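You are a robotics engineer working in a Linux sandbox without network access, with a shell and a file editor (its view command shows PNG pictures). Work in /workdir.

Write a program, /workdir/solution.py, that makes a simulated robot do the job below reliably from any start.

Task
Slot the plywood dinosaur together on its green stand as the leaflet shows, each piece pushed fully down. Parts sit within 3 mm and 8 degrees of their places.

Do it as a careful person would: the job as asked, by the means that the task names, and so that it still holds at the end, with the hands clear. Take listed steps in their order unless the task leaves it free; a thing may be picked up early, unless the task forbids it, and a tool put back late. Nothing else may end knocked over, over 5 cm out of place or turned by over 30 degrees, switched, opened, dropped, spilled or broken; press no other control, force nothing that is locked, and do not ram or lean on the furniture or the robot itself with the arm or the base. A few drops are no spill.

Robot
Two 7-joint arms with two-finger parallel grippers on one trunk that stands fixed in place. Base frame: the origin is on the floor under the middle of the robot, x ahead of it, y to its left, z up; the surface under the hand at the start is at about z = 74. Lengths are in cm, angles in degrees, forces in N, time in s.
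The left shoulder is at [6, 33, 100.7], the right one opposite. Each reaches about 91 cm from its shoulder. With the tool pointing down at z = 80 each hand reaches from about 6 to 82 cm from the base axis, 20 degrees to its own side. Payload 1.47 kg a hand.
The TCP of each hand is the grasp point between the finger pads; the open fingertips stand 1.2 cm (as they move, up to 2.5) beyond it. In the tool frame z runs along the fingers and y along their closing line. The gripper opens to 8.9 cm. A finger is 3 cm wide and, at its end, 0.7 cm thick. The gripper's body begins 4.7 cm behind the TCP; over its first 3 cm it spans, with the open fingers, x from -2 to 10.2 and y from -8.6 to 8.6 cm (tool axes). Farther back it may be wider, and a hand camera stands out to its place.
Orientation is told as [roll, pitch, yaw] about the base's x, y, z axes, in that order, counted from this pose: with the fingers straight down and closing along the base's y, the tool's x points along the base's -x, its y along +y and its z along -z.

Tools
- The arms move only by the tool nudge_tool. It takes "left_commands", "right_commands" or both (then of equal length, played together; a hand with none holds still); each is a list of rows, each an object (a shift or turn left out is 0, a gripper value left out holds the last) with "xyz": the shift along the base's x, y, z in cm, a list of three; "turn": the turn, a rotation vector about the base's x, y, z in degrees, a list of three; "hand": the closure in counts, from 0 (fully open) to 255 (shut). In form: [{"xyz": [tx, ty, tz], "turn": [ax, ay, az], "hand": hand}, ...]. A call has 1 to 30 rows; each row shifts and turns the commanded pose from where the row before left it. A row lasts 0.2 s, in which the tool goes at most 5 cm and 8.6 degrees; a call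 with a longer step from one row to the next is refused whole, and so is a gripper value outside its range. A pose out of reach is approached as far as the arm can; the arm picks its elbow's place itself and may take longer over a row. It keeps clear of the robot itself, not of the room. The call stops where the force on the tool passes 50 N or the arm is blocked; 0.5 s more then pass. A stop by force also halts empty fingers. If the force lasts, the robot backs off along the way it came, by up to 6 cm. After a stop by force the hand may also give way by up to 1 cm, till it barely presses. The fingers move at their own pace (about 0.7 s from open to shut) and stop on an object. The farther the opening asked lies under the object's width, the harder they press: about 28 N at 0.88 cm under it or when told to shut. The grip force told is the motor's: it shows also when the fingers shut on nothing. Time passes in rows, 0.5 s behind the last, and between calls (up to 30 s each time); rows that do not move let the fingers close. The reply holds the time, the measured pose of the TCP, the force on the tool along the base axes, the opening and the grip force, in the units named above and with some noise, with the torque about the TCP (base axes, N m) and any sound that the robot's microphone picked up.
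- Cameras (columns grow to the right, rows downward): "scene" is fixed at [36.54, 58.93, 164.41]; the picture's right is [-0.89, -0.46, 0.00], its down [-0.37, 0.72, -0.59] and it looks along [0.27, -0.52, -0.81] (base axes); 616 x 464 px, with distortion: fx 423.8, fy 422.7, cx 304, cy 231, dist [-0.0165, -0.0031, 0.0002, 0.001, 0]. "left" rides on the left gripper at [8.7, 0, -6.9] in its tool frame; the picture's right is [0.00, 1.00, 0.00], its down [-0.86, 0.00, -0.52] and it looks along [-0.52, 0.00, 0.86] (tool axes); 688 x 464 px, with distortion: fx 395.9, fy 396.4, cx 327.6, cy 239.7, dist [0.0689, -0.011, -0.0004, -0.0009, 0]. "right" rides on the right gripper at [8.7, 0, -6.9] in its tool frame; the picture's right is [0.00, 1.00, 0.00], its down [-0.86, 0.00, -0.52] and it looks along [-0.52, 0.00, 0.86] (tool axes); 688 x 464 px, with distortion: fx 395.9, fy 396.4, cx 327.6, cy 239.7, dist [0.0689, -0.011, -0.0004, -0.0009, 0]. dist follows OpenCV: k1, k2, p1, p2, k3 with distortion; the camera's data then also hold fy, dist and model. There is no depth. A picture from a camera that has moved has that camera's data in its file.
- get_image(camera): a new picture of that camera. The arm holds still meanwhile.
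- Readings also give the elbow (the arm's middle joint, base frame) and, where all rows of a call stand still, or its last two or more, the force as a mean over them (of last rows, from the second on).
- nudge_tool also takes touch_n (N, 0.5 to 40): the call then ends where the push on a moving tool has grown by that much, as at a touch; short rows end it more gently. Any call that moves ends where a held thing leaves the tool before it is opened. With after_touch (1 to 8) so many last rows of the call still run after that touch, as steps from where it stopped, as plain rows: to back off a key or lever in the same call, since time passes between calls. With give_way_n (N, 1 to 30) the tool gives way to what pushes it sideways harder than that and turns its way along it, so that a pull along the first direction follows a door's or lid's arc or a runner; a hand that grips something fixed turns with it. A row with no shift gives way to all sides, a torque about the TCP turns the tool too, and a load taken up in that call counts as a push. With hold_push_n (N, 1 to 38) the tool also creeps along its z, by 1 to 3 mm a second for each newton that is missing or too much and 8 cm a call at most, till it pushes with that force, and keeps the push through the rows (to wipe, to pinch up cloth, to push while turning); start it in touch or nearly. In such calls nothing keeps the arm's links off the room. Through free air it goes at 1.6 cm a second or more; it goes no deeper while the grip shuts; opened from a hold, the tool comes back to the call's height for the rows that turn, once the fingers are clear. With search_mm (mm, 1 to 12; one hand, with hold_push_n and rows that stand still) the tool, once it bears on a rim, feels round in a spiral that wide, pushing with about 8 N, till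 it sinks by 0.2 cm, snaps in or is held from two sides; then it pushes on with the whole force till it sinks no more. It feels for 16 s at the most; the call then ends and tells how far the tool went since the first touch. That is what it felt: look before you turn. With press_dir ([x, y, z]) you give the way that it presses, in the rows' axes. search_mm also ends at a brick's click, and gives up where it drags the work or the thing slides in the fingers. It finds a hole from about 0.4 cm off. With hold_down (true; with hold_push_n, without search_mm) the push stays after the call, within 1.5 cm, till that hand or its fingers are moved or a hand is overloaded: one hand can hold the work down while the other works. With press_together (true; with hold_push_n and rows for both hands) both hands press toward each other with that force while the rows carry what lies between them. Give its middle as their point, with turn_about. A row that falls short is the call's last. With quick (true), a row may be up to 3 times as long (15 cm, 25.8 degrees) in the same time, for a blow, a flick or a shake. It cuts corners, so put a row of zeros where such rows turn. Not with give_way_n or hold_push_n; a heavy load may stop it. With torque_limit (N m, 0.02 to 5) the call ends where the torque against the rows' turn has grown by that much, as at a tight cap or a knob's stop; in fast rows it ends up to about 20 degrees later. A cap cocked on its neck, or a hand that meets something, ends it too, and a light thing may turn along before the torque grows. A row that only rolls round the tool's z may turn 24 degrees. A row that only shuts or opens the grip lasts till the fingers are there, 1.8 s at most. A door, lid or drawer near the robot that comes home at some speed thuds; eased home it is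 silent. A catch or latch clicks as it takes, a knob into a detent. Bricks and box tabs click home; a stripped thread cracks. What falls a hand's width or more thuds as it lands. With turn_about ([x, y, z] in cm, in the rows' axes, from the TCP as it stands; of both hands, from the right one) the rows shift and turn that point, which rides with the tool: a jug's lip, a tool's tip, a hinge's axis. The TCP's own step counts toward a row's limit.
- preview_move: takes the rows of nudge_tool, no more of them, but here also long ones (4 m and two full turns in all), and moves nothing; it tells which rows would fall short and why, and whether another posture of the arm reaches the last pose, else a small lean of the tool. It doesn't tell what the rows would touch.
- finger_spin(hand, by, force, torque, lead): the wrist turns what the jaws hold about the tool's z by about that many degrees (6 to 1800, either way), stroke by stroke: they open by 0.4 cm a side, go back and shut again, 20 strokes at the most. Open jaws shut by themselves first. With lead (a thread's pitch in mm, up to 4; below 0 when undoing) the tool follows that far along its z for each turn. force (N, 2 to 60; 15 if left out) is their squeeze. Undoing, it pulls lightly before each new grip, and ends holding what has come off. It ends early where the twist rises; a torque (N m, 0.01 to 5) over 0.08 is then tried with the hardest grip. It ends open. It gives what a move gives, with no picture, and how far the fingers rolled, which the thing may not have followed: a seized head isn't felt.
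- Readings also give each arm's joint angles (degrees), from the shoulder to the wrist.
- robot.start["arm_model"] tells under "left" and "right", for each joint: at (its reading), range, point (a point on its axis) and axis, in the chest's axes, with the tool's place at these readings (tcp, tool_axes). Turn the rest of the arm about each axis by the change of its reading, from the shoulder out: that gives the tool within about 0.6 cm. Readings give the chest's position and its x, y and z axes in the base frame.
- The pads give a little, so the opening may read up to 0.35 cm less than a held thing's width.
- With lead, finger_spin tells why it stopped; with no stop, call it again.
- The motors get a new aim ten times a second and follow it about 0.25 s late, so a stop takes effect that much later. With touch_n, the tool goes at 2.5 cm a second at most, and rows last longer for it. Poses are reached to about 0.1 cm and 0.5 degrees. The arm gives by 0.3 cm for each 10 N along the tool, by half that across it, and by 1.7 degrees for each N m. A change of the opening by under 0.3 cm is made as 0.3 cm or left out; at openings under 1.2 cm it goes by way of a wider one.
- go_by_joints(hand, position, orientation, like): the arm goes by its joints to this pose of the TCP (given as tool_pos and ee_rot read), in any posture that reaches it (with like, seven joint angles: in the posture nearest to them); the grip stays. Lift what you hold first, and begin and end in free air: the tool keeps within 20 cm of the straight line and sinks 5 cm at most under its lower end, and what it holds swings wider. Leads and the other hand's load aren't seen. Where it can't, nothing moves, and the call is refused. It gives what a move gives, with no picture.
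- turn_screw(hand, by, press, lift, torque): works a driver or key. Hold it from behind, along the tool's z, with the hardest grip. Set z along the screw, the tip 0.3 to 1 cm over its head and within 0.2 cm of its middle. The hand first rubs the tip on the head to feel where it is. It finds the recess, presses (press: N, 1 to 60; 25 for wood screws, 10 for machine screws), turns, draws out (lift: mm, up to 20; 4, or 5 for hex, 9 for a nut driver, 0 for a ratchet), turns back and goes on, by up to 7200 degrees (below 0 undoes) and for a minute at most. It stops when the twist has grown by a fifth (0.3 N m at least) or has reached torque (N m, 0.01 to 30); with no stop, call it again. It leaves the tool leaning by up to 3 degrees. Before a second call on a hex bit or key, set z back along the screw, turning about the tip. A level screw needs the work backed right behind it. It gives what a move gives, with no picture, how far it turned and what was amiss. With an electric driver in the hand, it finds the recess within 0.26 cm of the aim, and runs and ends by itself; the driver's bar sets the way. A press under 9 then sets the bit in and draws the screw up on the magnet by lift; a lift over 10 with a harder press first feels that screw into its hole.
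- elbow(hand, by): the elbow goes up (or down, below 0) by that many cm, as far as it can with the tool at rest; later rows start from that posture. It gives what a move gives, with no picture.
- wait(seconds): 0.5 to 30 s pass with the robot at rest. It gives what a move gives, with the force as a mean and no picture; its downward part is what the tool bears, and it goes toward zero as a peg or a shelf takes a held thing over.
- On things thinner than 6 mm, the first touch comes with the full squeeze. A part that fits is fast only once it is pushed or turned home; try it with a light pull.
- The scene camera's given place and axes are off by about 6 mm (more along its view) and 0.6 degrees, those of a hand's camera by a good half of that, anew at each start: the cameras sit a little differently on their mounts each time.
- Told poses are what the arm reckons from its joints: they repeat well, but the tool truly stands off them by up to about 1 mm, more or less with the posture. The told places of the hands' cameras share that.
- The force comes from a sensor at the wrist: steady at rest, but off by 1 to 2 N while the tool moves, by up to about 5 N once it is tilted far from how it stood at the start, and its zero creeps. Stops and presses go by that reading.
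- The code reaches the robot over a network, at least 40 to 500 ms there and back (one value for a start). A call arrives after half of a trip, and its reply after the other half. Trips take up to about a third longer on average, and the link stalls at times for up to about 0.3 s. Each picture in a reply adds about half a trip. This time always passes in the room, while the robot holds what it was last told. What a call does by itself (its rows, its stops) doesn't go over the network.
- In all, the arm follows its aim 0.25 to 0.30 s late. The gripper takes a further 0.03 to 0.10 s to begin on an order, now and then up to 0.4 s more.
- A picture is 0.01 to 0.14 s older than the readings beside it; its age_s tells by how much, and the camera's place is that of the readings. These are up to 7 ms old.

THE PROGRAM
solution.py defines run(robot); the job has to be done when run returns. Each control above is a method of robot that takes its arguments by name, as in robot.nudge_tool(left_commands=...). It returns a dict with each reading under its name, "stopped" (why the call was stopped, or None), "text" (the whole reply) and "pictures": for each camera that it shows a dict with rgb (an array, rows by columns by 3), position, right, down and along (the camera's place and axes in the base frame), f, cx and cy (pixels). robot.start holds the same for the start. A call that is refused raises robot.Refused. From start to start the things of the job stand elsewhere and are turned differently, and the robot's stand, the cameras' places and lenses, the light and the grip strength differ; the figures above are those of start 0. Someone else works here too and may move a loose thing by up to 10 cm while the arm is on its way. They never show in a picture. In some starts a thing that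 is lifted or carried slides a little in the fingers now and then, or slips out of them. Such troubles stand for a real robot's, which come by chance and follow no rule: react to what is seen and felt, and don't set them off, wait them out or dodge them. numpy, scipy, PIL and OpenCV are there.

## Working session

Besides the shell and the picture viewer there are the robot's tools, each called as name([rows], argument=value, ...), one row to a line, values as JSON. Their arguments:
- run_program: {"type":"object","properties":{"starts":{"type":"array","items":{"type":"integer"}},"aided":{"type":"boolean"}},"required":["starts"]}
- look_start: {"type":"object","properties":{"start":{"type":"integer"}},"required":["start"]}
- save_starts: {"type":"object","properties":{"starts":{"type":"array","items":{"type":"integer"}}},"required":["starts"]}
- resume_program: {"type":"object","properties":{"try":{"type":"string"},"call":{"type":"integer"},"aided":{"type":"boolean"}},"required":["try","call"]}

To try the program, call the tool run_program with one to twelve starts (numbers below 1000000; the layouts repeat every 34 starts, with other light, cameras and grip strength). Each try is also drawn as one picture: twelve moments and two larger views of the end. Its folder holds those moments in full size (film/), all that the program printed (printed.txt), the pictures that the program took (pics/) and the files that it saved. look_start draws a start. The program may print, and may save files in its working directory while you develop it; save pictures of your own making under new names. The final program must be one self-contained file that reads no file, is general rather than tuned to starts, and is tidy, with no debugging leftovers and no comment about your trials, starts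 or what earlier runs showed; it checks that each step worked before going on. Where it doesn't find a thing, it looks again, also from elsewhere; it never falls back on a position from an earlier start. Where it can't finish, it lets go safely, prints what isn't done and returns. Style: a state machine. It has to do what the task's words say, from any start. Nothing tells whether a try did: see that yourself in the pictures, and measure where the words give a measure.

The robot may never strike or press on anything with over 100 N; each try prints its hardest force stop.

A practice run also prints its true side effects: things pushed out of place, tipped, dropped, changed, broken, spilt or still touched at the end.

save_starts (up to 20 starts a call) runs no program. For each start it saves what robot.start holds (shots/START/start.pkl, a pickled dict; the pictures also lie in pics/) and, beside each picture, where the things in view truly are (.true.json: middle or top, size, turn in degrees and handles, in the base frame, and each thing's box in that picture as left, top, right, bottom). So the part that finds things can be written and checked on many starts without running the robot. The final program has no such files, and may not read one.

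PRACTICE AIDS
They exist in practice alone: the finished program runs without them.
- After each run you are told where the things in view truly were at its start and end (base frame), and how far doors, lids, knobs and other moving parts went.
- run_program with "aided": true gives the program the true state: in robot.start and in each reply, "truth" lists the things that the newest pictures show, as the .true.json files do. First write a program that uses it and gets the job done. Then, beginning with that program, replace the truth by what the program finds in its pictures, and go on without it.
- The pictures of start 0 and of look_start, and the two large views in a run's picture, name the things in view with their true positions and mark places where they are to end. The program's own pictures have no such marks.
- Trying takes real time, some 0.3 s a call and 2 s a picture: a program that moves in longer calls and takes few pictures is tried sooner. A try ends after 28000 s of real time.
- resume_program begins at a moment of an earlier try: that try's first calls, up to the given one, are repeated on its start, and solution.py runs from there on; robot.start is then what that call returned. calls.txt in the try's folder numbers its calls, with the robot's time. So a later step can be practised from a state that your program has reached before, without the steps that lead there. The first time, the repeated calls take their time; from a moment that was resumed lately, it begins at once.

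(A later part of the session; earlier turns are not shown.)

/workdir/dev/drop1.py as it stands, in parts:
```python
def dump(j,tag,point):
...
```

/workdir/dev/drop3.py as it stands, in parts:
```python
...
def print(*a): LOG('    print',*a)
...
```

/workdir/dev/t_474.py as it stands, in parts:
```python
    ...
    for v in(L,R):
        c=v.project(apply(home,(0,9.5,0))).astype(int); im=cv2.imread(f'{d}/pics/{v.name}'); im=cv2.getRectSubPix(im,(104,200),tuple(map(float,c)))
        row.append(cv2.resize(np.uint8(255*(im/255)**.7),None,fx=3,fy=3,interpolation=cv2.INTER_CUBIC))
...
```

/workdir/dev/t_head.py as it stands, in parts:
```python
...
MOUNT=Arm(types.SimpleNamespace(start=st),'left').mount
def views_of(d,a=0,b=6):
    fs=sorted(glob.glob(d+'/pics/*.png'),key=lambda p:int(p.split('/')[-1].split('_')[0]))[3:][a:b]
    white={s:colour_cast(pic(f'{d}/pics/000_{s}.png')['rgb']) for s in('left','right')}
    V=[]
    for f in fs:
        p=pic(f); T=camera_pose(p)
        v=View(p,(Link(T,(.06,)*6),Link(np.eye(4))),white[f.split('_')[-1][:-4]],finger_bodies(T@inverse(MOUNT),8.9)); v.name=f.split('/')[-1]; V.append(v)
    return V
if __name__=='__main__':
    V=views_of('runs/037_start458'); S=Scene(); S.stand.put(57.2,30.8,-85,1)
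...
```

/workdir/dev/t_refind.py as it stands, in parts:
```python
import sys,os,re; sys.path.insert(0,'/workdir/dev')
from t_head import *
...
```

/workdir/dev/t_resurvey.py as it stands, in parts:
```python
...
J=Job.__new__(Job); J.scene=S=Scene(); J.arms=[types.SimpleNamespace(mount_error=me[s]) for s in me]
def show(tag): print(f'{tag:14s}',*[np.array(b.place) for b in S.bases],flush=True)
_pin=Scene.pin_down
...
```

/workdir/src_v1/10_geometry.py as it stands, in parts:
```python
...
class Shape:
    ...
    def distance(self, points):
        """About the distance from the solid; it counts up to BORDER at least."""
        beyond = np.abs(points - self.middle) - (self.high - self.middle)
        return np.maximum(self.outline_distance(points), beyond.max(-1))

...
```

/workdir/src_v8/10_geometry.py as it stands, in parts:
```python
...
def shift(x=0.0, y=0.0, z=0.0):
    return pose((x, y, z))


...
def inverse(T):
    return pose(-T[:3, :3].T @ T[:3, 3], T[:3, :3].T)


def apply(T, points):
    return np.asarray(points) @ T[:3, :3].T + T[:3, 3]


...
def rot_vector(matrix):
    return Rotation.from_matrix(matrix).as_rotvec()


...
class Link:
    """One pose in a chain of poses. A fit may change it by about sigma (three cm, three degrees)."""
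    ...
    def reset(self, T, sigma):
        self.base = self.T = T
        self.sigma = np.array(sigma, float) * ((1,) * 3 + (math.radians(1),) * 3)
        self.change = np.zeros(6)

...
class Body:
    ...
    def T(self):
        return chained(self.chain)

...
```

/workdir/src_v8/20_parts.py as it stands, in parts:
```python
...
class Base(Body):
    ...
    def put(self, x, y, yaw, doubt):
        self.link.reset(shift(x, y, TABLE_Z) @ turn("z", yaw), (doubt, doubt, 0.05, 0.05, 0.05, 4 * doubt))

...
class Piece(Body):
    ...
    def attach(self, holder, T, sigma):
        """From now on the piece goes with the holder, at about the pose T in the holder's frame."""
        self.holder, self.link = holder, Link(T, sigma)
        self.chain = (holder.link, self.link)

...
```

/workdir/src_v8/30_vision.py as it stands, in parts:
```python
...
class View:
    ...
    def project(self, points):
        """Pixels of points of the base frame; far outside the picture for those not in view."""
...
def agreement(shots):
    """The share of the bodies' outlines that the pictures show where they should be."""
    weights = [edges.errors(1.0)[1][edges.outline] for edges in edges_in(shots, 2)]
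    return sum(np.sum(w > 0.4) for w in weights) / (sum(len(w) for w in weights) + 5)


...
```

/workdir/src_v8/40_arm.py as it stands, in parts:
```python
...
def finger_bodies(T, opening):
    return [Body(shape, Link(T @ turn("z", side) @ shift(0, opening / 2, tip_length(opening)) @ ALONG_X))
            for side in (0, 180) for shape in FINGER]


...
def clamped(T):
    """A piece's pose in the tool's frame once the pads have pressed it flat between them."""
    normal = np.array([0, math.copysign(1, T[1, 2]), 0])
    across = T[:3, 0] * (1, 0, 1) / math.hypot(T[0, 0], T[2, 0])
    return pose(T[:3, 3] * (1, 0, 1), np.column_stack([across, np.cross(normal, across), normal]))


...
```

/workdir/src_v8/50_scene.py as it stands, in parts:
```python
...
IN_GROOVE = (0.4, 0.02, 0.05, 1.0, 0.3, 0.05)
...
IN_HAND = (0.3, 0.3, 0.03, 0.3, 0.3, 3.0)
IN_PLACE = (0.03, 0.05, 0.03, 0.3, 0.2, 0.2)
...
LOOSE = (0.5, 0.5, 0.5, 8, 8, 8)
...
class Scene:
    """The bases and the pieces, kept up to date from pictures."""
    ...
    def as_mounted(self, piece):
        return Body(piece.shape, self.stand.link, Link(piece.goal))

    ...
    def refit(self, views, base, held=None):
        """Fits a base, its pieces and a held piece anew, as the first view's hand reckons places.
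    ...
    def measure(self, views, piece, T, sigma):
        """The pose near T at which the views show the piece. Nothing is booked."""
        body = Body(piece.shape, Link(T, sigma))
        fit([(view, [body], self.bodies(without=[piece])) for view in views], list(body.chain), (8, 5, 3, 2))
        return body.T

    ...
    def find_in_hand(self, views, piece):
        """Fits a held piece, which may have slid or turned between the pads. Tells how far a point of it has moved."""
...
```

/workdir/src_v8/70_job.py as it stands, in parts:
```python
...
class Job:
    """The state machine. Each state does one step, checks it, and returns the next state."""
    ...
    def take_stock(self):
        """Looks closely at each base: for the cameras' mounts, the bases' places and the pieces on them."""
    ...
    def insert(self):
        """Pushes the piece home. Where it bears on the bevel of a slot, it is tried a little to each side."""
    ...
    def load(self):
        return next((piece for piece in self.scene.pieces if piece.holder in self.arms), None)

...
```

```bash
cd /workdir; cat src/40_arm.py src/50_scene.py
```

```text
# ---------------------------------------------------------------- the arms

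DOWN = turn("y", 180)
TIP = 2.5
FULL_OPENING = 8.9
WRIST_BEHIND, WRIST_ASIDE, LONGEST_STRETCH = 24.7, 7.6, 63.3
ROW_CM, ROW_DEGREES, ROWS_A_CALL = 4.0, 8.0, 30
FINEST_SHIFT, FINEST_TURN = 0.1, 0.5

# The hand: fingers as seen along the tool's x (from the pad's lower edge), the rest as seen along its y.
ALONG_X = pose(rot=[[0, 0, 1], [1, 0, 0], [0, 1, 0]])
FINGER = [Shape([[(0, 0), (0.72, 0), (0.72, -4), (0, -4)]], -1.6, 1.6, None),
          Shape([[(0.7, -1.3), (1.45, -1.3), (1.45, -4), (0.7, -4)]], -0.9, 0.9, None),
          Shape([[(0, -3.9), (1.7, -3.9), (3.5, -5.7), (4.4, -8), (4.4, -10), (0, -10)]], -1.9, 1.9, None, 0.5)]
PALM = [Shape([[(-2, -4.7), (2, -4.7), (4.5, -9), (4.5, -28), (-6.5, -28), (-6.5, -11), (-2, -7.7)]], -5, 5, None, 0.6),
        Shape([[(7, -7.5), (10.2, -5.6), (12, -8.7), (4, -17), (4, -12)]], -2, 2, None, 0.6)]
# The wrist as seen along its axis, with x up the forearm.
WRIST = Shape([arc((0, 0), (4.3, 4.3), 90, 270, 7) + [(16, -4.3), (16, 4.3)]], -9.3, 9.3, None, 1.0)


def tip_length(opening):
    """How far the fingertips stand beyond the TCP."""
    return TIP - 5.5 + math.sqrt(5.5 ** 2 - (opening / 2 - 0.85) ** 2)


def finger_bodies(T, opening):
    return [Body(shape, Link(T @ turn("z", side) @ shift(0, opening / 2, tip_length(opening)) @ ALONG_X))
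            for side in (0, 180) for shape in FINGER]


def hand_bodies(T, opening):
    return finger_bodies(T, opening) + [Body(shape, Link(T @ UPRIGHT)) for shape in PALM]


def clamped(T):
    """A piece's pose in the tool's frame once the pads have pressed it flat between them."""
    normal = np.array([0, math.copysign(1, T[1, 2]), 0])
    across = T[:3, 0] * (1, 0, 1) / math.hypot(T[0, 0], T[2, 0])
    return pose(T[:3, 3] * (1, 0, 1), np.column_stack([across, np.cross(normal, across), normal]))


def pointing_down(T):
    """The nearest tool pose with the fingers straight down."""
    level = T @ DOWN
    return shift(*T[:3, 3]) @ turn("z", bearing((level[0, 0] + level[1, 1], level[1, 0] - level[0, 1]))) @ DOWN


def camera_pose(picture):
    u, _, vt = np.linalg.svd(np.array([picture["right"], picture["down"], picture["along"]]).T)
    return pose(picture["position"], u @ vt)


def colour_cast(rgb):
    """The colour that the camera gives to grey, from the table and the other pale things."""
    pixels = np.asarray(rgb, float)[::4, ::4].reshape(-1, 3) + 1
    cast = np.ones(3)
    for most in (0.3, 0.15):
        even = pixels / cast
        pale = pixels[(even.min(1) > (1 - most) * even.max(1)) & (even.max(1) > np.percentile(even.max(1), 25))]
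        if len(pale) > 200:
            cast = np.median(pale / pale.mean(1, keepdims=True), 0)
    return cast


class Trouble(Exception):
    """A step did not go as it should."""


class Arm:
    """One arm with its gripper and camera."""

    def __init__(self, robot, side):
        self.robot, self.side = robot, side
        self.sign = 1 if side == "left" else -1
        start = robot.start
        chest = pose(start["chest position"], np.array(start["chest axes"]).T)
        self.shoulder = apply(chest, start["arm_model"][side]["point"][0])
        self.link = Link(np.eye(4))
        self.other, self.holding = None, False
        self._read(start)
        picture = start["pictures"][side]
        self.white = colour_cast(picture["rgb"])
        self.mounts = [inverse(self.T) @ camera_pose(picture)]
        self.mount = self.mounts[0]
        self.mount_error = Link(np.eye(4), (0.25,) * 6)

    @property
    def T(self):
        return self.link.T

    def _read(self, reply):
        def value(name):
            return reply[f"{self.side}_{name}"]
        attitude = Rotation.from_euler("xyz", value("ee_rot"), degrees=True).as_matrix()
        self.link.reset(pose(value("tool_pos"), attitude) @ DOWN, (0,) * 6)
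        self.opening, self.joints = value("grip_width"), value("joint angles")

    def _call(self, tool, **arguments):
        """Runs one of the robot's moves and checks that neither hand has lost its piece; False if it was stopped."""
        reply = tool(**arguments)
        self._read(reply)
        for arm in (self, self.other):
            has_left = all(words in str(reply["stopped"]) for words in (f"{arm.side} hand", "left the tool"))
            if arm.holding and (has_left or reply[f"{arm.side}_grip_width"] < PLY / 2):
                arm.holding = False
                arm._read(reply)
                raise Trouble(f"the piece slipped out of the {arm.side} hand")
        return not reply["stopped"]

    # Seeing

    def look(self):
        picture = self.robot.get_image(camera=self.side)["pictures"][self.side]
        camera = camera_pose(picture)
        self.mounts.append(inverse(self.T) @ camera)
        mounts = np.array(self.mounts)
        self.mount = pose(mounts[:, :3, 3].mean(0), Rotation.from_matrix(mounts[:, :3, :3]).mean().as_matrix())
        self.link.reset(camera @ inverse(self.mount), (0,) * 6)
        return View(picture, (Link(camera, (0.06,) * 6), self.mount_error), self.white,
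                    finger_bodies(self.T, self.opening))

    def sighting(self, point, distance, heading, tilt):
        """The tool pose at which the camera looks at the point. Tilt leans the tool away from the camera's side."""
        T = turn("z", heading) @ turn("y", tilt) @ DOWN
        return shift(*(point - apply(T @ self.mount, (0, 0, distance)))) @ T

    # Reaching

    def stretch(self, T):
        """From the shoulder to the wrist (cm), and how far the last joint is off its middle (degrees)."""
        to_wrist = (0, 0, -WRIST_BEHIND) - apply(inverse(T), self.shoulder)
        return math.hypot(math.hypot(*to_wrist[:2]) - WRIST_ASIDE, to_wrist[2]), bearing(to_wrist)

    def reaches(self, T, spare=0):
        length, roll = self.stretch(T)
        return 25 < length < LONGEST_STRETCH - spare and abs(roll) < 145

    def strain(self, T):
        length, roll = max(self.stretch(T), self.stretch(shift(z=6) @ T))
        return (max(0, length - 56) / 6) ** 2 + max(0, length - 61.5) ** 2 + (roll / 120) ** 2

    def is_wound_up(self):
        return max(abs(angle) for angle in self.joints[0:5:2]) > 120 or abs(self.joints[6]) > 165

    def wrist(self, T):
        """The body of the wrist, with the tool at T."""
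        joint = T @ turn("z", self.stretch(T)[1]) @ shift(-WRIST_ASIDE, 0, -WRIST_BEHIND) @ UPRIGHT
        return Body(WRIST, Link(joint @ turn("z", bearing(apply(inverse(joint), self.shoulder + (0, 0, 40))))))

    def bodies(self, T, opening):
        return hand_bodies(T, opening) + [self.wrist(T)]

    def outline(self, T):
        """Points along the middle of the hand, its camera and the forearm, with the tool at T."""
        hand = apply(T, [(0, 0, 0), (0, 0, -8), (9, 0, -8), (0, 0, -16), (0, 0, -WRIST_BEHIND)])
        return np.vstack([hand, np.linspace(hand[-1], self.shoulder + (0, 0, 29), 8)])

    def room(self, T):
        """How far this arm's middle line, with the tool at T, is from that of the other arm."""
        return np.linalg.norm(self.outline(T)[:, None] - self.other.outline(self.other.T), axis=-1).min()

    def way(self, start, target):
        """Poses on the straight way between two poses, turning the way round that the last joint allows."""
        def heading(T):
            about = bearing(apply(T, (0, 0, -WRIST_BEHIND)) - self.shoulder) + 180 + self.stretch(T)[1]
            return about + wrap(bearing(-pointing_down(T)[:, 0]) - about)
        first, last = heading(start), heading(target)
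        lean, end = (turn("z", -first) @ start)[:3, :3], (turn("z", -last) @ target)[:3, :3]
        swing = rot_vector(end @ lean.T)
        count = 2 + int(max(gap(start, target)[0] / 2, abs(last - first) / 5, np.linalg.norm(swing) / 0.1))
        return [shift(*(start[:3, 3] + t * (target - start)[:3, 3])) @ turn("z", first + t * (last - first))
                @ pose(rot=rot_matrix(t * swing) @ lean) for t in np.linspace(0, 1, count)]

    # Moving

    def nudge(self, rows, **options):
        return self._call(self.robot.nudge_tool, **{f"{self.side}_commands": rows}, **options)

    def _rows(self, poses, step, step_degrees):
        poses = [self.T, *poses]
        gaps = np.array([gap(a, b) for a, b in zip(poses, poses[1:])]) / (step, step_degrees)
        marks = np.append(0, np.cumsum(gaps.max(1) + 1e-6))
        stops = np.linspace(0, marks[-1], math.ceil(marks[-1]) + 1)
        places = np.stack([np.interp(stops, marks, [T[axis, 3] for T in poses]) for axis in range(3)], 1)
        attitudes = Slerp(marks, Rotation.from_matrix([T[:3, :3] for T in poses]))(stops)
        turns = (attitudes[1:] * attitudes[:-1].inv()).as_rotvec(degrees=True)
        return [{"xyz": xyz.tolist(), "turn": by.tolist()} for xyz, by in zip(np.diff(places, axis=0), turns)]

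    def _preview(self, rows):
        return self.robot.preview_move(**{f"{self.side}_commands": rows[:ROWS_A_CALL]})["text"]

    def can_follow(self, poses):
        return "fall short" not in self._preview(self._rows(poses, 2 * ROW_CM, 2 * ROW_DEGREES))

    def has_posture_for(self, T):
        return "no clear posture" not in self._preview(self._rows([T], 2 * ROW_CM, 2 * ROW_DEGREES))

    def move(self, *poses, step=ROW_CM, **options):
        """Goes through the poses; False where a call was stopped."""
        rows = self._rows(poses, step, ROW_DEGREES)
        return all(self.nudge(rows[i:i + ROWS_A_CALL], **options) for i in range(0, len(rows), ROWS_A_CALL))

    def move_by_joints(self, T):
        """Goes to the pose, with the elbow up and no joint wound up if there is a way; False where there is none."""
        length, roll = self.stretch(T)
        easy = np.array([-self.sign * bearing(apply(T, (0, 0, -WRIST_BEHIND)) - self.shoulder), 2 * length - 90, 0,
                         215 - 2.4 * length, 0, 70, self.sign * roll])
        attitude = Rotation.from_matrix((T @ DOWN)[:3, :3]).as_euler("xyz", degrees=True)
        for like in np.linspace(easy, self.joints, 3):
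            with contextlib.suppress(self.robot.Refused):
                return self._call(self.robot.go_by_joints, hand=self.side, position=T[:3, 3].tolist(),
                                  orientation=attitude.tolist(), like=like.tolist())
        return False

    def settle(self, target, point):
        """Takes out what is left of the error in the pose, most exactly for a point of the tool's frame."""
        for turning in (True, True, False, False, False):
            by = np.degrees(rot_vector(target[:3, :3] @ self.T[:3, :3].T))
            by *= turning * (np.abs(by) > 0.6 * FINEST_TURN)
            off = (target - self.T)[:3, 3] if by.any() else apply(target, point) - apply(self.T, point)
            off *= np.abs(off) > np.array([0.55, 0.55, 1.5]) * FINEST_SHIFT
            if by.any() or off.any():
                self.nudge([{"xyz": np.clip(off, -1, 1).tolist(), "turn": np.clip(by, -3, 3).tolist()}])

    def rise(self, by, **options):
        return self.move(shift(z=by) @ self.T, **options)

    def advance(self, by, **options):
        return self.move(self.T @ shift(z=by), **options)

    def push_down(self, height, force):
        """Pushes down past that height, for as long as the tool sinks. Tells how far above the height it stays."""
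        before = math.inf
        while height < self.T[2, 3] < before - 0.3:
            before = self.T[2, 3]
            self.rise(height - 1.25 - before, step=0.3, touch_n=force)
        return self.T[2, 3] - height

    # Gripping

    def set_opening(self, opening):
        if abs(opening - self.opening) > 0.2:
            self.nudge([{"hand": round(float(np.interp(opening, (0, 0.4, 1.6, FULL_OPENING), (255, 240, 209, 0))))}])

    def grasp(self, width):
        """Shuts the fingers; False unless they stop on something of about that width."""
        self.set_opening(0)
        self.holding = abs(self.opening - width) < 0.4 * width
        return self.holding

    def holds_faces(self):
        return self.opening < 1.4 * PLY

    def let_go(self, opening):
        self.holding = False
        self.set_opening(opening)


# ---------------------------------------------------------------- what is where

MAP_CELL = 0.5
MAP_X, MAP_Y, MAP_YAWS = np.arange(15, 120, MAP_CELL), np.arange(-70, 105, MAP_CELL), np.arange(0, 180, 3)

# How far a piece may be off its nominal pose: along and about its own x, y and z.
IN_GROOVE = (0.4, 0.02, 0.05, 1.0, 0.3, 0.05)
LEANING = (0.2, 0.02, 0.05, 3.0, 0.3, 0.05)
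IN_HAND = (0.3, 0.3, 0.03, 0.3, 0.3, 3.0)
IN_PLACE = (0.03, 0.05, 0.03, 0.3, 0.2, 0.2)
IN_SLOT = (0.03, 0.5, 0.03, 0.3, 0.2, 0.2)
AT_REST = (0.15, 0.15, 0.15, 0.7, 0.7, 0.7)
LOOSE = (0.5, 0.5, 0.5, 8, 8, 8)
# How far a piece may be from its seat and still count as in it.
HOME = 0.25
# Bounds on the share of a thing's outline that the pictures bear out.
FOUND, AGREES, MISSING = 0.55, 0.45, 0.3
# Half way between what plain paint and the stand's lettering measure.
FAINT_PRINT = 0.045


def map_cells(points):
    return tuple(np.clip(np.rint((points[..., axis] - marks[0]) / MAP_CELL), 0, len(marks) - 1).astype(int)
                 for axis, marks in ((1, MAP_Y), (0, MAP_X)))


class TableMap:
    """The views' colours, laid onto a level plane."""

    def __init__(self, views, z, bodies=()):
        points = grid(MAP_X, MAP_Y, z)
        self.views = [(view, view.project(points)) for view in views]
        self.seen = []
        for view, pixels in self.views:
            seen = view.shows(pixels)
            seen[seen] = view.unhidden(points[seen], bodies, 0.3)
            steepness = (view.T[2, 3] - z) / np.linalg.norm(view.T[:3, 3] - points, axis=-1)
            self.seen.append(seen * steepness ** 6)

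    def mean(self, measure):
        """For each cell, the mean over the views of measure(view, pixels); zero where no view shows it."""
        total = sum(seen * measure(view, pixels) for (view, pixels), seen in zip(self.views, self.seen))
        return np.float32(total / (sum(self.seen) + 0.01))


class Footprints:
    """For each place on the table, how well a base that stood there would be filled by its colours and not overrun."""

    def __init__(self, views, base):
        length, width, height = base.size
        self.colours = ["stand"] if base.name == "stand" else set(COLOURS) - {"white", "stand", "green"}
        table = TableMap(views, TABLE_Z + height)
        has, lacks = table.mean(self._strength), table.mean(lambda *where: 1 - self._strength(*where))
        cells = round((math.hypot(length, width) / 2 + 3) / MAP_CELL)
        steps = np.arange(-cells, cells + 1) * MAP_CELL
        self.scores = np.full((len(MAP_YAWS), *has.shape), -1, np.float32)
        for scores, yaw in zip(self.scores, MAP_YAWS):
            outside = (np.abs(apply(turn("z", -yaw), grid(steps, steps, 0))[..., :2]) - (length / 2, width / 2)).max(-1)
            for image, area in ((has, outside < -0.1), (lacks, (outside > 0.4) & (outside < 2.5))):
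                scores += cv2.filter2D(image, -1, np.float32(area / area.sum()), borderType=cv2.BORDER_CONSTANT)

    def _strength(self, view, pixels):
        """Pale colours count less, as shadows take on the tint of the room."""
        rgb = view.sample(view.rgb, pixels) + 1
        saturation = 1 - rgb.min(-1) / rgb.max(-1)
        return np.max([view.match(colour, pixels) for colour in self.colours], 0) * np.clip((saturation - 0.28) / 0.27, 0, 1)

    def at(self, place):
        return self.scores[np.abs(wrap(2 * (MAP_YAWS - place[2]))).argmin()][map_cells(np.array(place))]

    def best(self, count):
        """Places that score well, spread over the table."""
        best = self.scores.max(0)
        for _ in range(count):
            row, column = np.unravel_index(best.argmax(), best.shape)
            yield MAP_X[column], MAP_Y[row], MAP_YAWS[self.scores[:, row, column].argmax()]
            cv2.circle(best, (int(column), int(row)), round(2.5 / MAP_CELL), -1, -1)
            best -= 0.1 * (np.hypot(MAP_X - MAP_X[column], (MAP_Y - MAP_Y[row])[:, None]) < 10)


class Scene:
    """The bases and the pieces, kept up to date from pictures."""

    def __init__(self):
        self.bases, self.pieces = make_bases(), make_pieces()
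        self.stand = self.bases[0]
        self.table, self.leaflet = Base("table", None, np.eye(4)), make_leaflet()
        self.backdrop = {}
        self.backbone = next(piece for piece in self.pieces if piece.name == "backbone")

    def bodies(self, without=()):
        known = [base for base in (*self.bases, self.leaflet) if base.found]
        known += [piece for piece in self.pieces if piece.holder]
        return [body for body in known if body not in without]

    def group(self, base):
        return [base] + [piece for piece in self.pieces if piece.holder is base]

    def loose(self):
        return self.group(self.table)[1:]

    def unmounted(self):
        return [piece for piece in self.pieces if piece.holder is not self.stand]

    def note_found(self, piece, T):
        """Books a piece that was found at T as mounted, as standing in a groove or as lying loose."""
        for way in piece.turns:
            off, askew = gap(T @ way, self.as_mounted(piece).T)
            if off < HOME and askew < 4:
                return piece.attach(self.stand, piece.goal, IN_PLACE)
        for base, seat in self.parking_places(piece):
            aside = apply(inverse(base.link.T @ seat), T[:3, 3])[0]
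            for way in piece.turns:
                off, askew = gap(T @ way, base.link.T @ seat @ shift(aside))
                if off < HOME and askew < 4 and abs(aside) < 3.5:
                    return piece.attach(base, seat @ shift(aside), IN_GROOVE)
        return piece.attach(self.table, T, AT_REST)

    def stroke(self, piece, holder):
        """How far the piece goes down from the mouth of its slot or groove."""
        return piece.stroke if holder is self.stand else holder.size[2] - GROOVE_FLOOR

    def as_mounted(self, piece):
        return Body(piece.shape, self.stand.link, Link(piece.goal))

    def note_backdrop(self, views):
        """Notes where on the table's plane the room has a piece's colour: floor, wall, leaflet, the table itself."""
        table = TableMap(views, TABLE_Z, self.bodies())
        for colour in {piece.shape.colour for piece in self.pieces}:
            lacks = table.mean(lambda view, pixels: 1 - view.match(colour, pixels))
            self.backdrop[colour] = cv2.erode(lacks, np.ones((3, 3))) < 0.5

    def shots(self, views, bodies):
        return [(view, bodies, self.bodies(without=bodies)) for view in views]

    def agreement(self, views, *bodies):
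        return agreement(self.shots(views, bodies))

    def refit(self, views, base, held=None):
        """Fits a base, its pieces and a held piece anew, as the first view's hand reckons places.
        Tells how well the base and its pieces agree with the views."""
        base.put(*base.place, doubt=0.5)
        bodies = self.group(base) + [held] * bool(held)
        cameras = [view.chain[0] for view in views[1:]]
        fit(self.shots(views, bodies), cameras + [body.link for body in (base, held) if body], (10, 6, 3))
        fit(self.shots(views, bodies), cameras + [body.link for body in bodies], (3, 2))
        shots = self.shots(views, self.group(base))
        return min(agreement(shots), *(agreement_along(shots, base.link.T[:3, axis]) for axis in (0, 1)))

    def refit_piece(self, views, piece):
        """Fits one piece anew, as the first view's hand reckons places. Tells how well it agrees with the views."""
        fit(self.shots(views, [piece]), [piece.link, *(view.chain[0] for view in views[1:])], (10, 6, 3, 2))
        return self.agreement(views, piece)

    def measure(self, views, piece, T, sigma):
        """The pose near T at which the views show the piece. Nothing is booked."""
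        body = Body(piece.shape, Link(T, sigma))
        fit([(view, [body], self.bodies(without=[piece])) for view in views], list(body.chain), (8, 5, 3, 2))
        return body.T

    def stands_proud(self, views, piece):
        """Whether a mounted piece is not fully down."""
        home = self.as_mounted(piece).T
        return self.measure(views, piece, home, IN_SLOT)[2, 3] - home[2, 3] > HOME

    def lean(self, views, piece):
        """The shift from where the top of a piece would be, if it stood upright in its groove, to where it is."""
        T, top = upright(piece.T), (0, piece.shape.high[1] - 1, 0)
        aside = apply(inverse(T) @ self.measure(views, piece, piece.T, LEANING), top)[2]
        return T[:3, 2] * aside * (abs(aside) > PLY / 2)

    def forget_missing(self, views, pieces):
        """Books the pieces that the views don't show in their places as lost, and returns them."""
        missing = [piece for piece in pieces if piece.holder and self.agreement(views, piece) < MISSING
                   or piece.holder is self.stand and self.stands_proud(views, piece)]
        for piece in missing:
            piece.lose()
        return missing

    def find_in_hand(self, views, piece):
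        """Fits a held piece, which may have slid or turned between the pads. Tells how far a point of it has moved."""
        arm, before = piece.holder, piece.T
        sigma = IN_HAND if arm.holds_faces() else LOOSE
        for _ in range(3):
            piece.attach(arm, piece.link.T, sigma)
            score = self.refit_piece(views, piece)
        if min(self.agreement([view], piece) for view in views) < 0.7:
            other_score, T = Search(self, views, piece).in_hand(sigma)
            if other_score > max(score, AGREES) + 0.1:
                piece.attach(arm, inverse(arm.T) @ T, sigma)
        piece.attach(arm, clamped(piece.link.T) if arm.holds_faces() else piece.link.T, sigma)
        return piece.offset(before)

    def try_place(self, views, base, place, reaches):
        """Fits a base, beginning at that place. Tells how well it and its pieces agree with the views, and where."""
        base.put(*place, doubt=1)
        fit(self.shots(views, self.group(base)), [base.link], reaches)
        return self.agreement(views, *self.group(base)), base.place

    def try_around(self, views, base, place):
        """The best fit from several places around that one, as a shadow or a groove can pass for the base's edge."""
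        options = []
        for offset in ((0, 0, 0), (0, 1.3, 0), (1.3, 0, 0), (3.5, 0, 0), (0, 0, 5)):
            step = apply(turn("z", place[2]), offset)
            for start in {tuple(place + step), tuple(place - step)}:
                score, fitted = self.try_place(views, base, start, (8, 4, 2))
                options.append((score - 0.02 * any(offset), fitted))
        return best_of(options)

    def find_base(self, views, base):
        """Searches the whole table for a base, with the pieces that it is known to hold."""
        def nearest(x, y):
            return [min(views, key=lambda view: np.abs(view.project((x, y, TABLE_Z)) / view.size - 0.5).max())]

        def merit(option):
            return option[0] + footprints.at(option[1])

        footprints = Footprints(views, base)
        twins = [other for other in self.bases if other is not base and other.found and other.name == base.name]
        before, tried = base.place, []
        for x, y, yaw in footprints.best(16):
            if all(math.dist((x, y), twin.place[:2]) > twin.size[1] - 2 for twin in twins):
                tried.append(max(self.try_place(nearest(x, y), base, (x, y, yaw + end), (10, 6, 3, 2)) for end in (0, 180)))
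        tried += [self.try_around(nearest(*place[:2]), base, place) for _, place in sorted(tried, key=merit)[-4:]]
        place = max((option for option in tried if option[0] > AGREES), key=merit, default=(0, None))[1]
        base.put(*place or before, doubt=0.5)
        base.found = base.found or bool(place)

    def find_leaflet(self, views):
        """Finds the leaflet by the step from bright to dark all round its front, in the view that looks farthest ahead."""
        leaflet = self.leaflet
        if leaflet.found and self.agreement(views, leaflet) > MISSING:
            return
        view = max(views, key=lambda view: apply(view.T, (0, 0, 50))[0])
        corners = apply(CROSSWISE, [(*leaflet.shape.loops[0][i], z * leaflet.shape.high[2])
                                    for i, z in ((1, -1), (0, -1), (0, 1), (1, 1))])
        rim = np.vstack([np.linspace(a, b, 12) for a, b in zip(corners, corners[1:])])
        inward = 0.04 * (corners.mean(0) - rim)
        everywhere = grid(MAP_X[::2], MAP_Y[::2], TABLE_Z).reshape(-1, 1, 3)
        paleness = np.log(view.rgb.min(2) + 5)
        options = []
        for yaw, places in itertools.product(range(40, 141, 2), np.array_split(everywhere, 12)):
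            inner, outer = (view.project(places + apply(turn("z", yaw), rim + side * inward)) for side in (1, -1))
            steps = np.clip(view.sample(paleness, inner) - view.sample(paleness, outer), -0.25, 0.25)
            scores = (steps * view.shows(outer)).sum(1)
            options.append((scores.max(), (*places[scores.argmax(), 0, :2], yaw)))
        score, place = max(self.try_place([view], leaflet, place, (4, 2)) for _, place in sorted(options)[-12:])
        leaflet.put(*place, doubt=0.5)
        leaflet.found = score > AGREES

    def print_at(self, views, end):
        """How much white print the stand shows at its head (-1) or tail (1) end: fine strokes count, a sheen doesn't."""
        points = apply(self.stand.T, grid(end * np.arange(8.5, 15, 0.1), np.arange(-1.5, 1.5, 0.1), self.stand.size[2]))
        amounts = [FAINT_PRINT]
        for view in views:
            pixels = view.project(points)
            if view.shows(pixels).all() and view.unhidden(points.reshape(-1, 3), self.bodies([self.stand]), 0.3).all():
                rgb = view.sample(view.rgb, pixels) + 1
                amounts.append(cv2.morphologyEx(rgb.min(-1) / rgb.max(-1), cv2.MORPH_TOPHAT, np.ones((13, 13))).mean())
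        return np.median(amounts)

    def orient_stand(self, views):
        """Tells the ends of the bare stand apart by the word HEAD; later on, its pieces do that."""
        if self.group(self.stand) == [self.stand] and self.print_at(views, 1) > self.print_at(views, -1):
            x, y, yaw = self.stand.place
            self.stand.put(x, y, yaw + 180, doubt=0.5)

    def find_stored(self, views, piece):
        """Finds in which groove the piece stands."""
        options = []
        for base, seat in self.parking_places(piece):
            piece.attach(base, seat, IN_GROOVE)
            fit(self.shots(views, [piece]), [piece.link], (5, 2))
            options.append((self.agreement(views, piece), base, piece.link.T))
        score, base, T = best_of(options)
        piece.attach(base, T, IN_GROOVE)
        if score < AGREES:
            piece.lose()

    def parking_places(self, piece):
        """The free seats that the grooves offer to the piece."""
        for base in self.bases:
            if base.name == "batten" or piece is not self.backbone:
                offsets = range(-14, 15, 7) if base.name == "batten" and piece is not self.backbone else [0]
                for groove, offset, way in itertools.product(base.grooves, offsets, piece.faces):
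                    if all(abs((inverse(groove) @ other.link.T)[2, 3]) > 1
                           for other in self.group(base)[1:] if other is not piece):
                        yield base, groove @ way @ shift(offset - piece.shape.middle[0])
```

```bash
cd /workdir; export OMP_NUM_THREADS=1 OPENBLAS_NUM_THREADS=1; cat src/10_geometry.py | head -150; cat runs/046_start517/pics/192_left.json; cat > dev/t_517.py <<'E'
import sys; sys.path.insert(0,'/workdir/dev')
from t_head import *
np.set_printoptions(precision=2,suppress=True,linewidth=200)
six=lambda T:np.r_[T[:3,3],np.degrees(rot_vector(T[:3,:3]))]
d='runs/046_start517'
fs=sorted(glob.glob(d+'/pics/*.png'),key=lambda p:int(p.split('/')[-1].split('_')[0]))[3:]; N=[int(f.split('/')[-1].split('_')[0]) for f in fs]
me={s:Link(np.eye(4),(.25,)*6) for s in('left','right')}
def get(*ns):
    V=[views_of(d,N.index(n),N.index(n)+1)[0] for n in ns]
    for v in V: v.chain=(v.chain[0],me[v.name.split('_')[1][:-4]]); v.tool=v.chain[0].T@inverse(MOUNT)
    return V
def between(a,b): return [n for n in N if a<=n<=b]
J=Job.__new__(Job); J.scene=S=Scene(); J.arms=[types.SimpleNamespace(mount_error=me[s]) for s in me]
def show(tag): print(f'{tag:14s}',*[np.array(b.place) for b in S.bases],flush=True)
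def survey(wide,close):
    W=iter([[v] for v in get(*wide)]+[[]]*6); J.look_at=lambda *a:next(W)
    J.survey(); show('survey'); C=get(*close)
    def aimed(v,p): return np.linalg.norm(v.project(p)-v.centre)<45 and abs(v.distance(p)-36)<5
    J.look_around=lambda p:[v for v in C if aimed(v,p)]
    J.take_stock(); show('stock')
if __name__=='__main__':
    survey(between(7,21),between(23,60))
    for s in me: print(s,six(me[s].T))
    pickle.dump(({s:me[s].T for s in me},[b.place for b in S.bases],[(S.bases.index(p.holder),p.link.T) for p in S.pieces]),open('/tmp/s517.pkl','wb'))
E
time python3 dev/t_517.py
```

```text
# ---------------------------------------------------------------- poses (4 x 4, cm and degrees)

def pose(xyz=(0, 0, 0), rot=None):
    T = np.eye(4)
    T[:3, 3] = xyz
    if rot is not None:
        T[:3, :3] = rot
    return T


def poses_at(places, attitudes=Rotation.identity()):
    poses = np.tile(np.eye(4), (len(places), 1, 1))
    poses[:, :3, :3], poses[:, :3, 3] = attitudes.as_matrix(), places
    return poses


def shift(x=0.0, y=0.0, z=0.0):
    return pose((x, y, z))


def turn(axis, degrees):
    c, s = math.cos(math.radians(degrees)), math.sin(math.radians(degrees))
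    i, j = {"x": (1, 2), "y": (2, 0), "z": (0, 1)}[axis]
    T = np.eye(4)
    T[i, i], T[i, j], T[j, i], T[j, j] = c, -s, s, c
    return T


def inverse(T):
    return pose(-T[:3, :3].T @ T[:3, 3], T[:3, :3].T)


def apply(T, points):
    return np.asarray(points) @ T[:3, :3].T + T[:3, 3]


def rot_matrix(vector):
    return cv2.Rodrigues(np.asarray(vector, float))[0]


def rot_vector(matrix):
    return Rotation.from_matrix(matrix).as_rotvec()


def gap(A, B):
    """Distance and angle between two poses."""
    angle = np.linalg.norm(rot_vector(A[:3, :3].T @ B[:3, :3]))
    return np.linalg.norm(A[:3, 3] - B[:3, 3]), math.degrees(angle)


def grid(xs, ys, z):
    """Points in rows and columns."""
    return np.stack(np.broadcast_arrays(xs[None], ys[:, None], float(z)), -1)


def bearing(vector):
    return math.degrees(math.atan2(vector[1], vector[0]))


def wrap(degrees):
    return (degrees + 180) % 360 - 180


def by_cost(options):
    return sorted(options, key=lambda option: option[0])


def best_of(options):
    return max(options, key=lambda option: option[0])


# ---------------------------------------------------------------- shapes

class Shape:
    """An outline in x and y (with holes, if more loops follow), drawn out from z0 to z1."""

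    CELL = 0.04
    BORDER = 3.0

    def __init__(self, loops, z0, z1, colour, spacing=0.3):
        self.loops = [self._wound(np.array(loop, float), outer=i == 0) for i, loop in enumerate(loops)]
        self.colour = colour
        self.low = np.append(self.loops[0].min(0), z0)
        self.high = np.append(self.loops[0].max(0), z1)
        self.middle = (self.low + self.high) / 2
        self.radius = math.dist(self.low, self.middle)
        self._map_distances()
        self._sample_edges(spacing)

    @staticmethod
    def _wound(loop, outer):
        ahead = np.roll(loop, -1, 0)
        anticlockwise = np.sum(loop[:, 0] * ahead[:, 1] - loop[:, 1] * ahead[:, 0]) > 0
        return loop if anticlockwise == outer else loop[::-1]

    def _map_distances(self):
        self.corner = self.low[:2] - self.BORDER
        size = np.ceil((self.high[:2] + self.BORDER - self.corner) / self.CELL).astype(int)
        solid = np.zeros(size[::-1], np.uint8)
        cv2.fillPoly(solid, [np.round((loop - self.corner) / self.CELL * 16).astype(np.int32)
                             for loop in self.loops], 1, shift=4)
        outside = cv2.distanceTransform(1 - solid, cv2.DIST_L2, 5)
        inside = cv2.distanceTransform(solid, cv2.DIST_L2, 5)
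        self.distances = (outside - inside + solid) * self.CELL
        self.area = solid.sum() * self.CELL ** 2

    def _sample_edges(self, spacing):
        """Points on all edges, with the edge's direction and the normals of its two faces."""
        rows = []
        z0, z1 = self.low[2], self.high[2]
        for loop in self.loops:
            sides = np.roll(loop, -1, 0) - loop
            lengths = np.linalg.norm(sides, axis=1)
            along = sides / lengths[:, None]
            out = along[:, ::-1] * (1, -1)
            for i, corner in enumerate(loop):
                count = int(lengths[i] / spacing + 0.25)
                for k in range(count):
                    point = corner + sides[i] * (k + 0.5) / count
                    rows += [[*point, z, *along[i], 0, 0, 0, side, *out[i], 0] for z, side in ((z0, -1), (z1, 1))]
                if along[i] @ out[i - 1] < -1e-6:
                    count = max(2, int((z1 - z0) / spacing))
                    rows += [[*corner, z0 + (z1 - z0) * (k + 1) / (count + 1), 0, 0, 1, *out[i - 1], 0, *out[i], 0]
                             for k in range(count)]
        self.points, self.tangents, self.normals_a, self.normals_b = np.split(np.array(rows), 4, axis=1)
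        self.sharp = np.sum(self.normals_a * self.normals_b, 1) < 0.6

    def outline_distance(self, points):
        """Distance from the outline in x and y; below zero inside."""
        cell = np.rint((points[..., :2] - self.corner) / self.CELL).astype(int)
        rows, columns = self.distances.shape
        return self.distances[np.clip(cell[..., 1], 0, rows - 1), np.clip(cell[..., 0], 0, columns - 1)]

    def box_distance(self, points):
        return (np.abs(points - self.middle) - (self.high - self.middle)).max(-1)

    def is_near(self, points, margin):
        """Whether any of the points is within the margin (up to BORDER) of the solid."""
        points = points[self.box_distance(points) < margin]
        return len(points) > 0 and self.outline_distance(points).min() < margin

    def holds(self, points):
        return (self.box_distance(points) < 0) & (self.outline_distance(points) < 0)

    def rim(self):
        """Points on the outline in the middle plane, and the outward normals there."""
        top = self.normals_a[:, 2] > 0
        return self.points[top] - (0, 0, self.high[2] - self.middle[2]), self.normals_b[top]

    def wall_points(self, spacing):
{"position": [78.89, 26.23, 104.36], "right": [-0.2482, -0.9687, 0.0081], "down": [-0.8634, 0.225, 0.4516], "along": [-0.4392, 0.1051, -0.8922], "f": 395.9, "cx": 327.6, "cy": 239.7, "fy": 396.4, "dist": [0.0689, -0.011, -0.0004, -0.0009, 0], "model": "radial", "age_s": 0.129}survey         [70.43 24.87 74.7 ] [50.49 22.47 91.11] [ 67.59  54.82 -88.85] [ 73.62  -9.18 102.51]
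stock          [  69.96   24.51 -104.96] [50.04 21.94 91.39] [ 67.    54.52 -88.54] [ 72.94  -9.54 102.6 ]
left [ 0.55  0.27  0.04 -0.33 -0.02 -0.32]
right [ 0.19  0.65 -0.26 -0.14  0.18 -0.01]
real	0m26.118s
user	0m25.873s
sys	0m0.115s
```

```bash
cd /workdir; export OMP_NUM_THREADS=1 OPENBLAS_NUM_THREADS=1; sed -n 150,260p src/10_geometry.py; cat > dev/t_517b.py <<'E'
from t_517 import *
m,places,pcs=pickle.load(open('/tmp/s517.pkl','rb'))
for s in me: me[s].reset(m[s],(.08,)*6)
for b,pl in zip(S.bases,places): b.put(*pl,.5); b.found=True
for p,(i,T) in zip(S.pieces,pcs): p.attach(S.bases[i],T,IN_GROOVE)
for p in S.pieces[:3]: p.attach(S.stand,p.goal,IN_PLACE)
G=S.pieces[3]
if __name__=='__main__':
  ims=[]
  arm=types.SimpleNamespace(link=Link(np.eye(4)),holds_faces=lambda:True)
  for a,b in((175,176),(192,193),(198,200),(213,214),(219,220),(236,237)):
    L,R=get(a,b); L.blinds=R.blinds=finger_bodies(L.tool,.5)+R.blinds
    arm.link.reset(L.tool,(0,)*6); arm.T=L.tool
    if a==175:
        home=S.as_mounted(G).T
        G.attach(arm,clamped(inverse(L.tool)@shift(z=L.tool[2,3]-home[2,3]-(10.96+2.5-2.2))@home),IN_HAND)
    ag=S.refit([L,R],S.stand); S.find_in_hand([L,R],G); S.refit([L,R],S.stand,held=G); home=S.as_mounted(G).T
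    print(a,'agree',round(ag,2),np.array(S.stand.place),'tool',six(inverse(home)@L.tool)[:3],'piece in goal',six(inverse(home)@G.T),'in hand',G.link.T[:3,3],'ag',[round(S.agreement([v],G),2) for v in(L,R)])
    Tm=S.measure([L,R],G,G.T,LOOSE); Tb=S.measure([L,R],S.backbone,S.backbone.T,LOOSE)
    print('     free rib in goal',six(inverse(home)@Tm),' free backbone in its goal',six(inverse(S.as_mounted(S.backbone).T)@Tb))
    Tm=S.measure([L],G,G.T,(.03,.03,.5,.3,.3,.3)); Tb=S.measure([L],S.backbone,S.backbone.T,(.5,.03,.03,.3,.3,.3))
    print('     left only        ',six(inverse(home)@Tm),'                          ',six(inverse(S.as_mounted(S.backbone).T)@Tb))
    row=[]
    for v in(L,R):
        c=v.project(apply(home,(0,8,0))).astype(int); im=cv2.imread(f'{d}/pics/{v.name}'); im=cv2.getRectSubPix(im,(70,140),tuple(map(float,c)))
        row.append(cv2.resize(np.uint8(255*(im/255)**.6),None,fx=4,fy=4,interpolation=cv2.INTER_CUBIC))
    ims.append(np.vstack(row))
  cv2.imwrite('view/g517.png',np.hstack(ims))
E
cd dev; cd ..; PYTHONPATH=dev python3 dev/t_517b.py
```

```text
    def wall_points(self, spacing):
        """The outline at both faces, and in layers between them."""
        half = self.high[2] - self.middle[2]
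        return np.vstack([self.rim()[0] + (0, 0, z) for z in np.linspace(-half, half, 2 + int(2 * half / spacing))])

    def inner_points(self, spacing, margin):
        """A grid of points in the middle plane, at least margin inside the outline."""
        half = np.floor((self.high - self.middle)[:2] / spacing)
        points = grid(*(np.arange(-n, n + 1) * spacing for n in half), 0).reshape(-1, 3) + self.middle
        return points[self.outline_distance(points) < -margin]

    def cuts(self, points, eye, margin):
        """How far from the eye (0) to each point (1) the line of sight meets the solid, grown by margin;
        infinite where it doesn't."""
        ray = points - eye
        ray[np.abs(ray) < 1e-9] = 1e-9
        a, b = (self.low - margin - eye) / ray, (self.high + margin - eye) / ray
        enter = np.maximum(np.minimum(a, b).max(1), 0)
        leave = np.minimum(np.maximum(a, b).min(1), 1)
        near = enter < leave
        steps = enter[near, None] + (leave - enter)[near, None] * np.linspace(0, 1, 20)
        inside = self.outline_distance(eye + steps[..., None] * ray[near, None]) < margin
        shares = np.full(len(points), np.inf)
        shares[near] = np.where(inside, steps, np.inf).min(1)
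        return shares

    def hides(self, points, eye, margin):
        return np.isfinite(self.cuts(points, eye, margin))


class Link:
    """One pose in a chain of poses. A fit may change it by about sigma (three cm, three degrees)."""

    def __init__(self, T, sigma=(0,) * 6):
        self.reset(T, sigma)

    def reset(self, T, sigma):
        self.base = self.T = T
        self.sigma = np.array(sigma, float) * ((1,) * 3 + (math.radians(1),) * 3)
        self.change = np.zeros(6)

    def step(self, step):
        self.change = self.change + step
        by = self.change * self.sigma
        self.T = self.base @ pose(by[:3], rot_matrix(by[3:]))


def chained(chain):
    T = np.eye(4)
    for link in chain:
        T = T @ link.T
    return T


class Body:
    """A shape at the end of a chain of links."""

    def __init__(self, shape, *chain):
        self.shape, self.chain = shape, chain

    @property
    def T(self):
        return chained(self.chain)

    @property
    def middle(self):
        return apply(self.T, self.shape.middle)

    def offset(self, T):
        """How far a point of the body is, at the most, from where it would be in the pose T."""
        return np.linalg.norm(apply(self.T - T, self.shape.points), axis=1).max()Traceback (most recent call last):
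  File "/workdir/dev/t_517b.py", line 1, in <module>
    from t_517 import *
  File "/workdir/dev/t_517.py", line 2, in <module>
    from t_head import *
  File "/workdir/dev/t_head.py", line 2, in <module>
    exec(''.join(open(f).read() for f in sorted(glob.glob('/workdir/'+__import__('os').environ.get('SRC','src')+'/*.py'))))
    ~~~~^^^^^^^^^^^^^^^^^^^^^^^^^^^^^^^^^^^^^^^^^^^^^^^^^^^^^^^^^^^^^^^^^^^^^^^^^^^^^^^^^^^^^^^^^^^^^^^^^^^^^^^^^^^^^^^^^^^
  File "<string>", line 9, in <module>
ModuleNotFoundError: No module named 'cv2'
```

View /workdir/view/g517.png

```text
The path /workdir/view/g517.png does not exist. Please provide a valid path.
```

```bash
cd /workdir; export OMP_NUM_THREADS=1 OPENBLAS_NUM_THREADS=1; python3 dev/t_517b.py
```

```text
175 agree 0.9 [  69.93   24.35 -105.  ] tool [-0.16 18.72  0.01] piece in goal [ 0.05  6.48 -0.02  0.16 -0.65  0.66] in hand [-0.88 -0.05 12.21] ag [np.float64(0.92), np.float64(0.95)]
     free rib in goal [ 0.06  6.47 -0.06  0.43 -0.99  0.74]  free backbone in its goal [-0.06 -0.02  0.02  0.01 -0.07  0.44]
     left only         [ 0.05  6.49 -0.06  0.42 -0.94  0.72]                            [-0.06 -0.02  0.01  0.04 -0.04  0.51]
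192 agree 0.88 [  69.97   24.4  -104.96] tool [-0.05 14.58 -0.03] piece in goal [-0.22  2.4   0.06 -0.33  0.38 -1.37] in hand [-1.09  0.03 12.13] ag [np.float64(0.9), np.float64(0.94)]
     free rib in goal [-0.22  2.41  0.09 -0.55  0.41 -1.45]  free backbone in its goal [-0.14  0.01  0.05  0.12  0.32  0.4 ]
     left only         [-0.22  2.41  0.08 -0.47  0.37 -1.35]                            [-0.14  0.03  0.04  0.11  0.37  0.49]
198 agree 0.91 [  69.93   24.34 -105.01] tool [-0.02 19.45 -0.06] piece in goal [ 0.09  7.23 -0.12  0.27 -0.37  0.06] in hand [-1.08 -0.01 12.17] ag [np.float64(0.92), np.float64(0.94)]
     free rib in goal [ 0.09  7.22 -0.15  0.39 -0.8   0.14]  free backbone in its goal [-0.08 -0.02  0.01 -0.02 -0.01  0.53]
     left only         [ 0.08  7.24 -0.15  0.43 -0.74  0.1 ]                            [-0.08 -0.02  0.01  0.02 -0.01  0.52]
213 agree 0.87 [  69.97   24.36 -104.94] tool [-0.22 14.59  0.04] piece in goal [-0.33  2.44  0.08 -0.02  0.09 -1.38] in hand [-1.39  0.02 12.07] ag [np.float64(0.9), np.float64(0.95)]
     free rib in goal [-0.33  2.45  0.11 -0.3  -0.03 -1.42]  free backbone in its goal [-0.09  0.05  0.14  0.15  0.66  0.38]
     left only         [-0.33  2.44  0.08 -0.07 -0.06 -1.4 ]                            [-0.09  0.06  0.13  0.17  0.67  0.39]
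219 agree 0.9 [  69.95   24.33 -105.02] tool [-0.19 19.28  0.02] piece in goal [ 0.01  7.07 -0.01  0.21 -0.43  0.06] in hand [-1.36 -0.02 12.13] ag [np.float64(0.91), np.float64(0.95)]
     free rib in goal [ 0.02  7.05 -0.04  0.36 -0.81  0.18]  free backbone in its goal [-0.08 -0.03 -0.01 -0.02 -0.08  0.42]
     left only         [ 0.    7.07 -0.04  0.34 -0.78  0.16]                            [-0.09 -0.02 -0.01 -0.01 -0.05  0.48]
236 agree 0.89 [  69.96   24.42 -104.94] tool [-0.17 13.61 -0.3 ] piece in goal [-0.42  1.49 -0.26 -0.1  -0.24 -2.24] in hand [-1.76  0.04 11.99] ag [np.float64(0.9), np.float64(0.92)]
     free rib in goal [-0.43  1.5  -0.23 -0.3  -0.26 -2.31]  free backbone in its goal [-0.19  0.01  0.1  -1.23 -0.18  0.35]
     left only         [-0.43  1.5  -0.24 -0.26 -0.29 -2.24]                            [-0.19  0.01  0.1  -1.22 -0.13  0.44]
```

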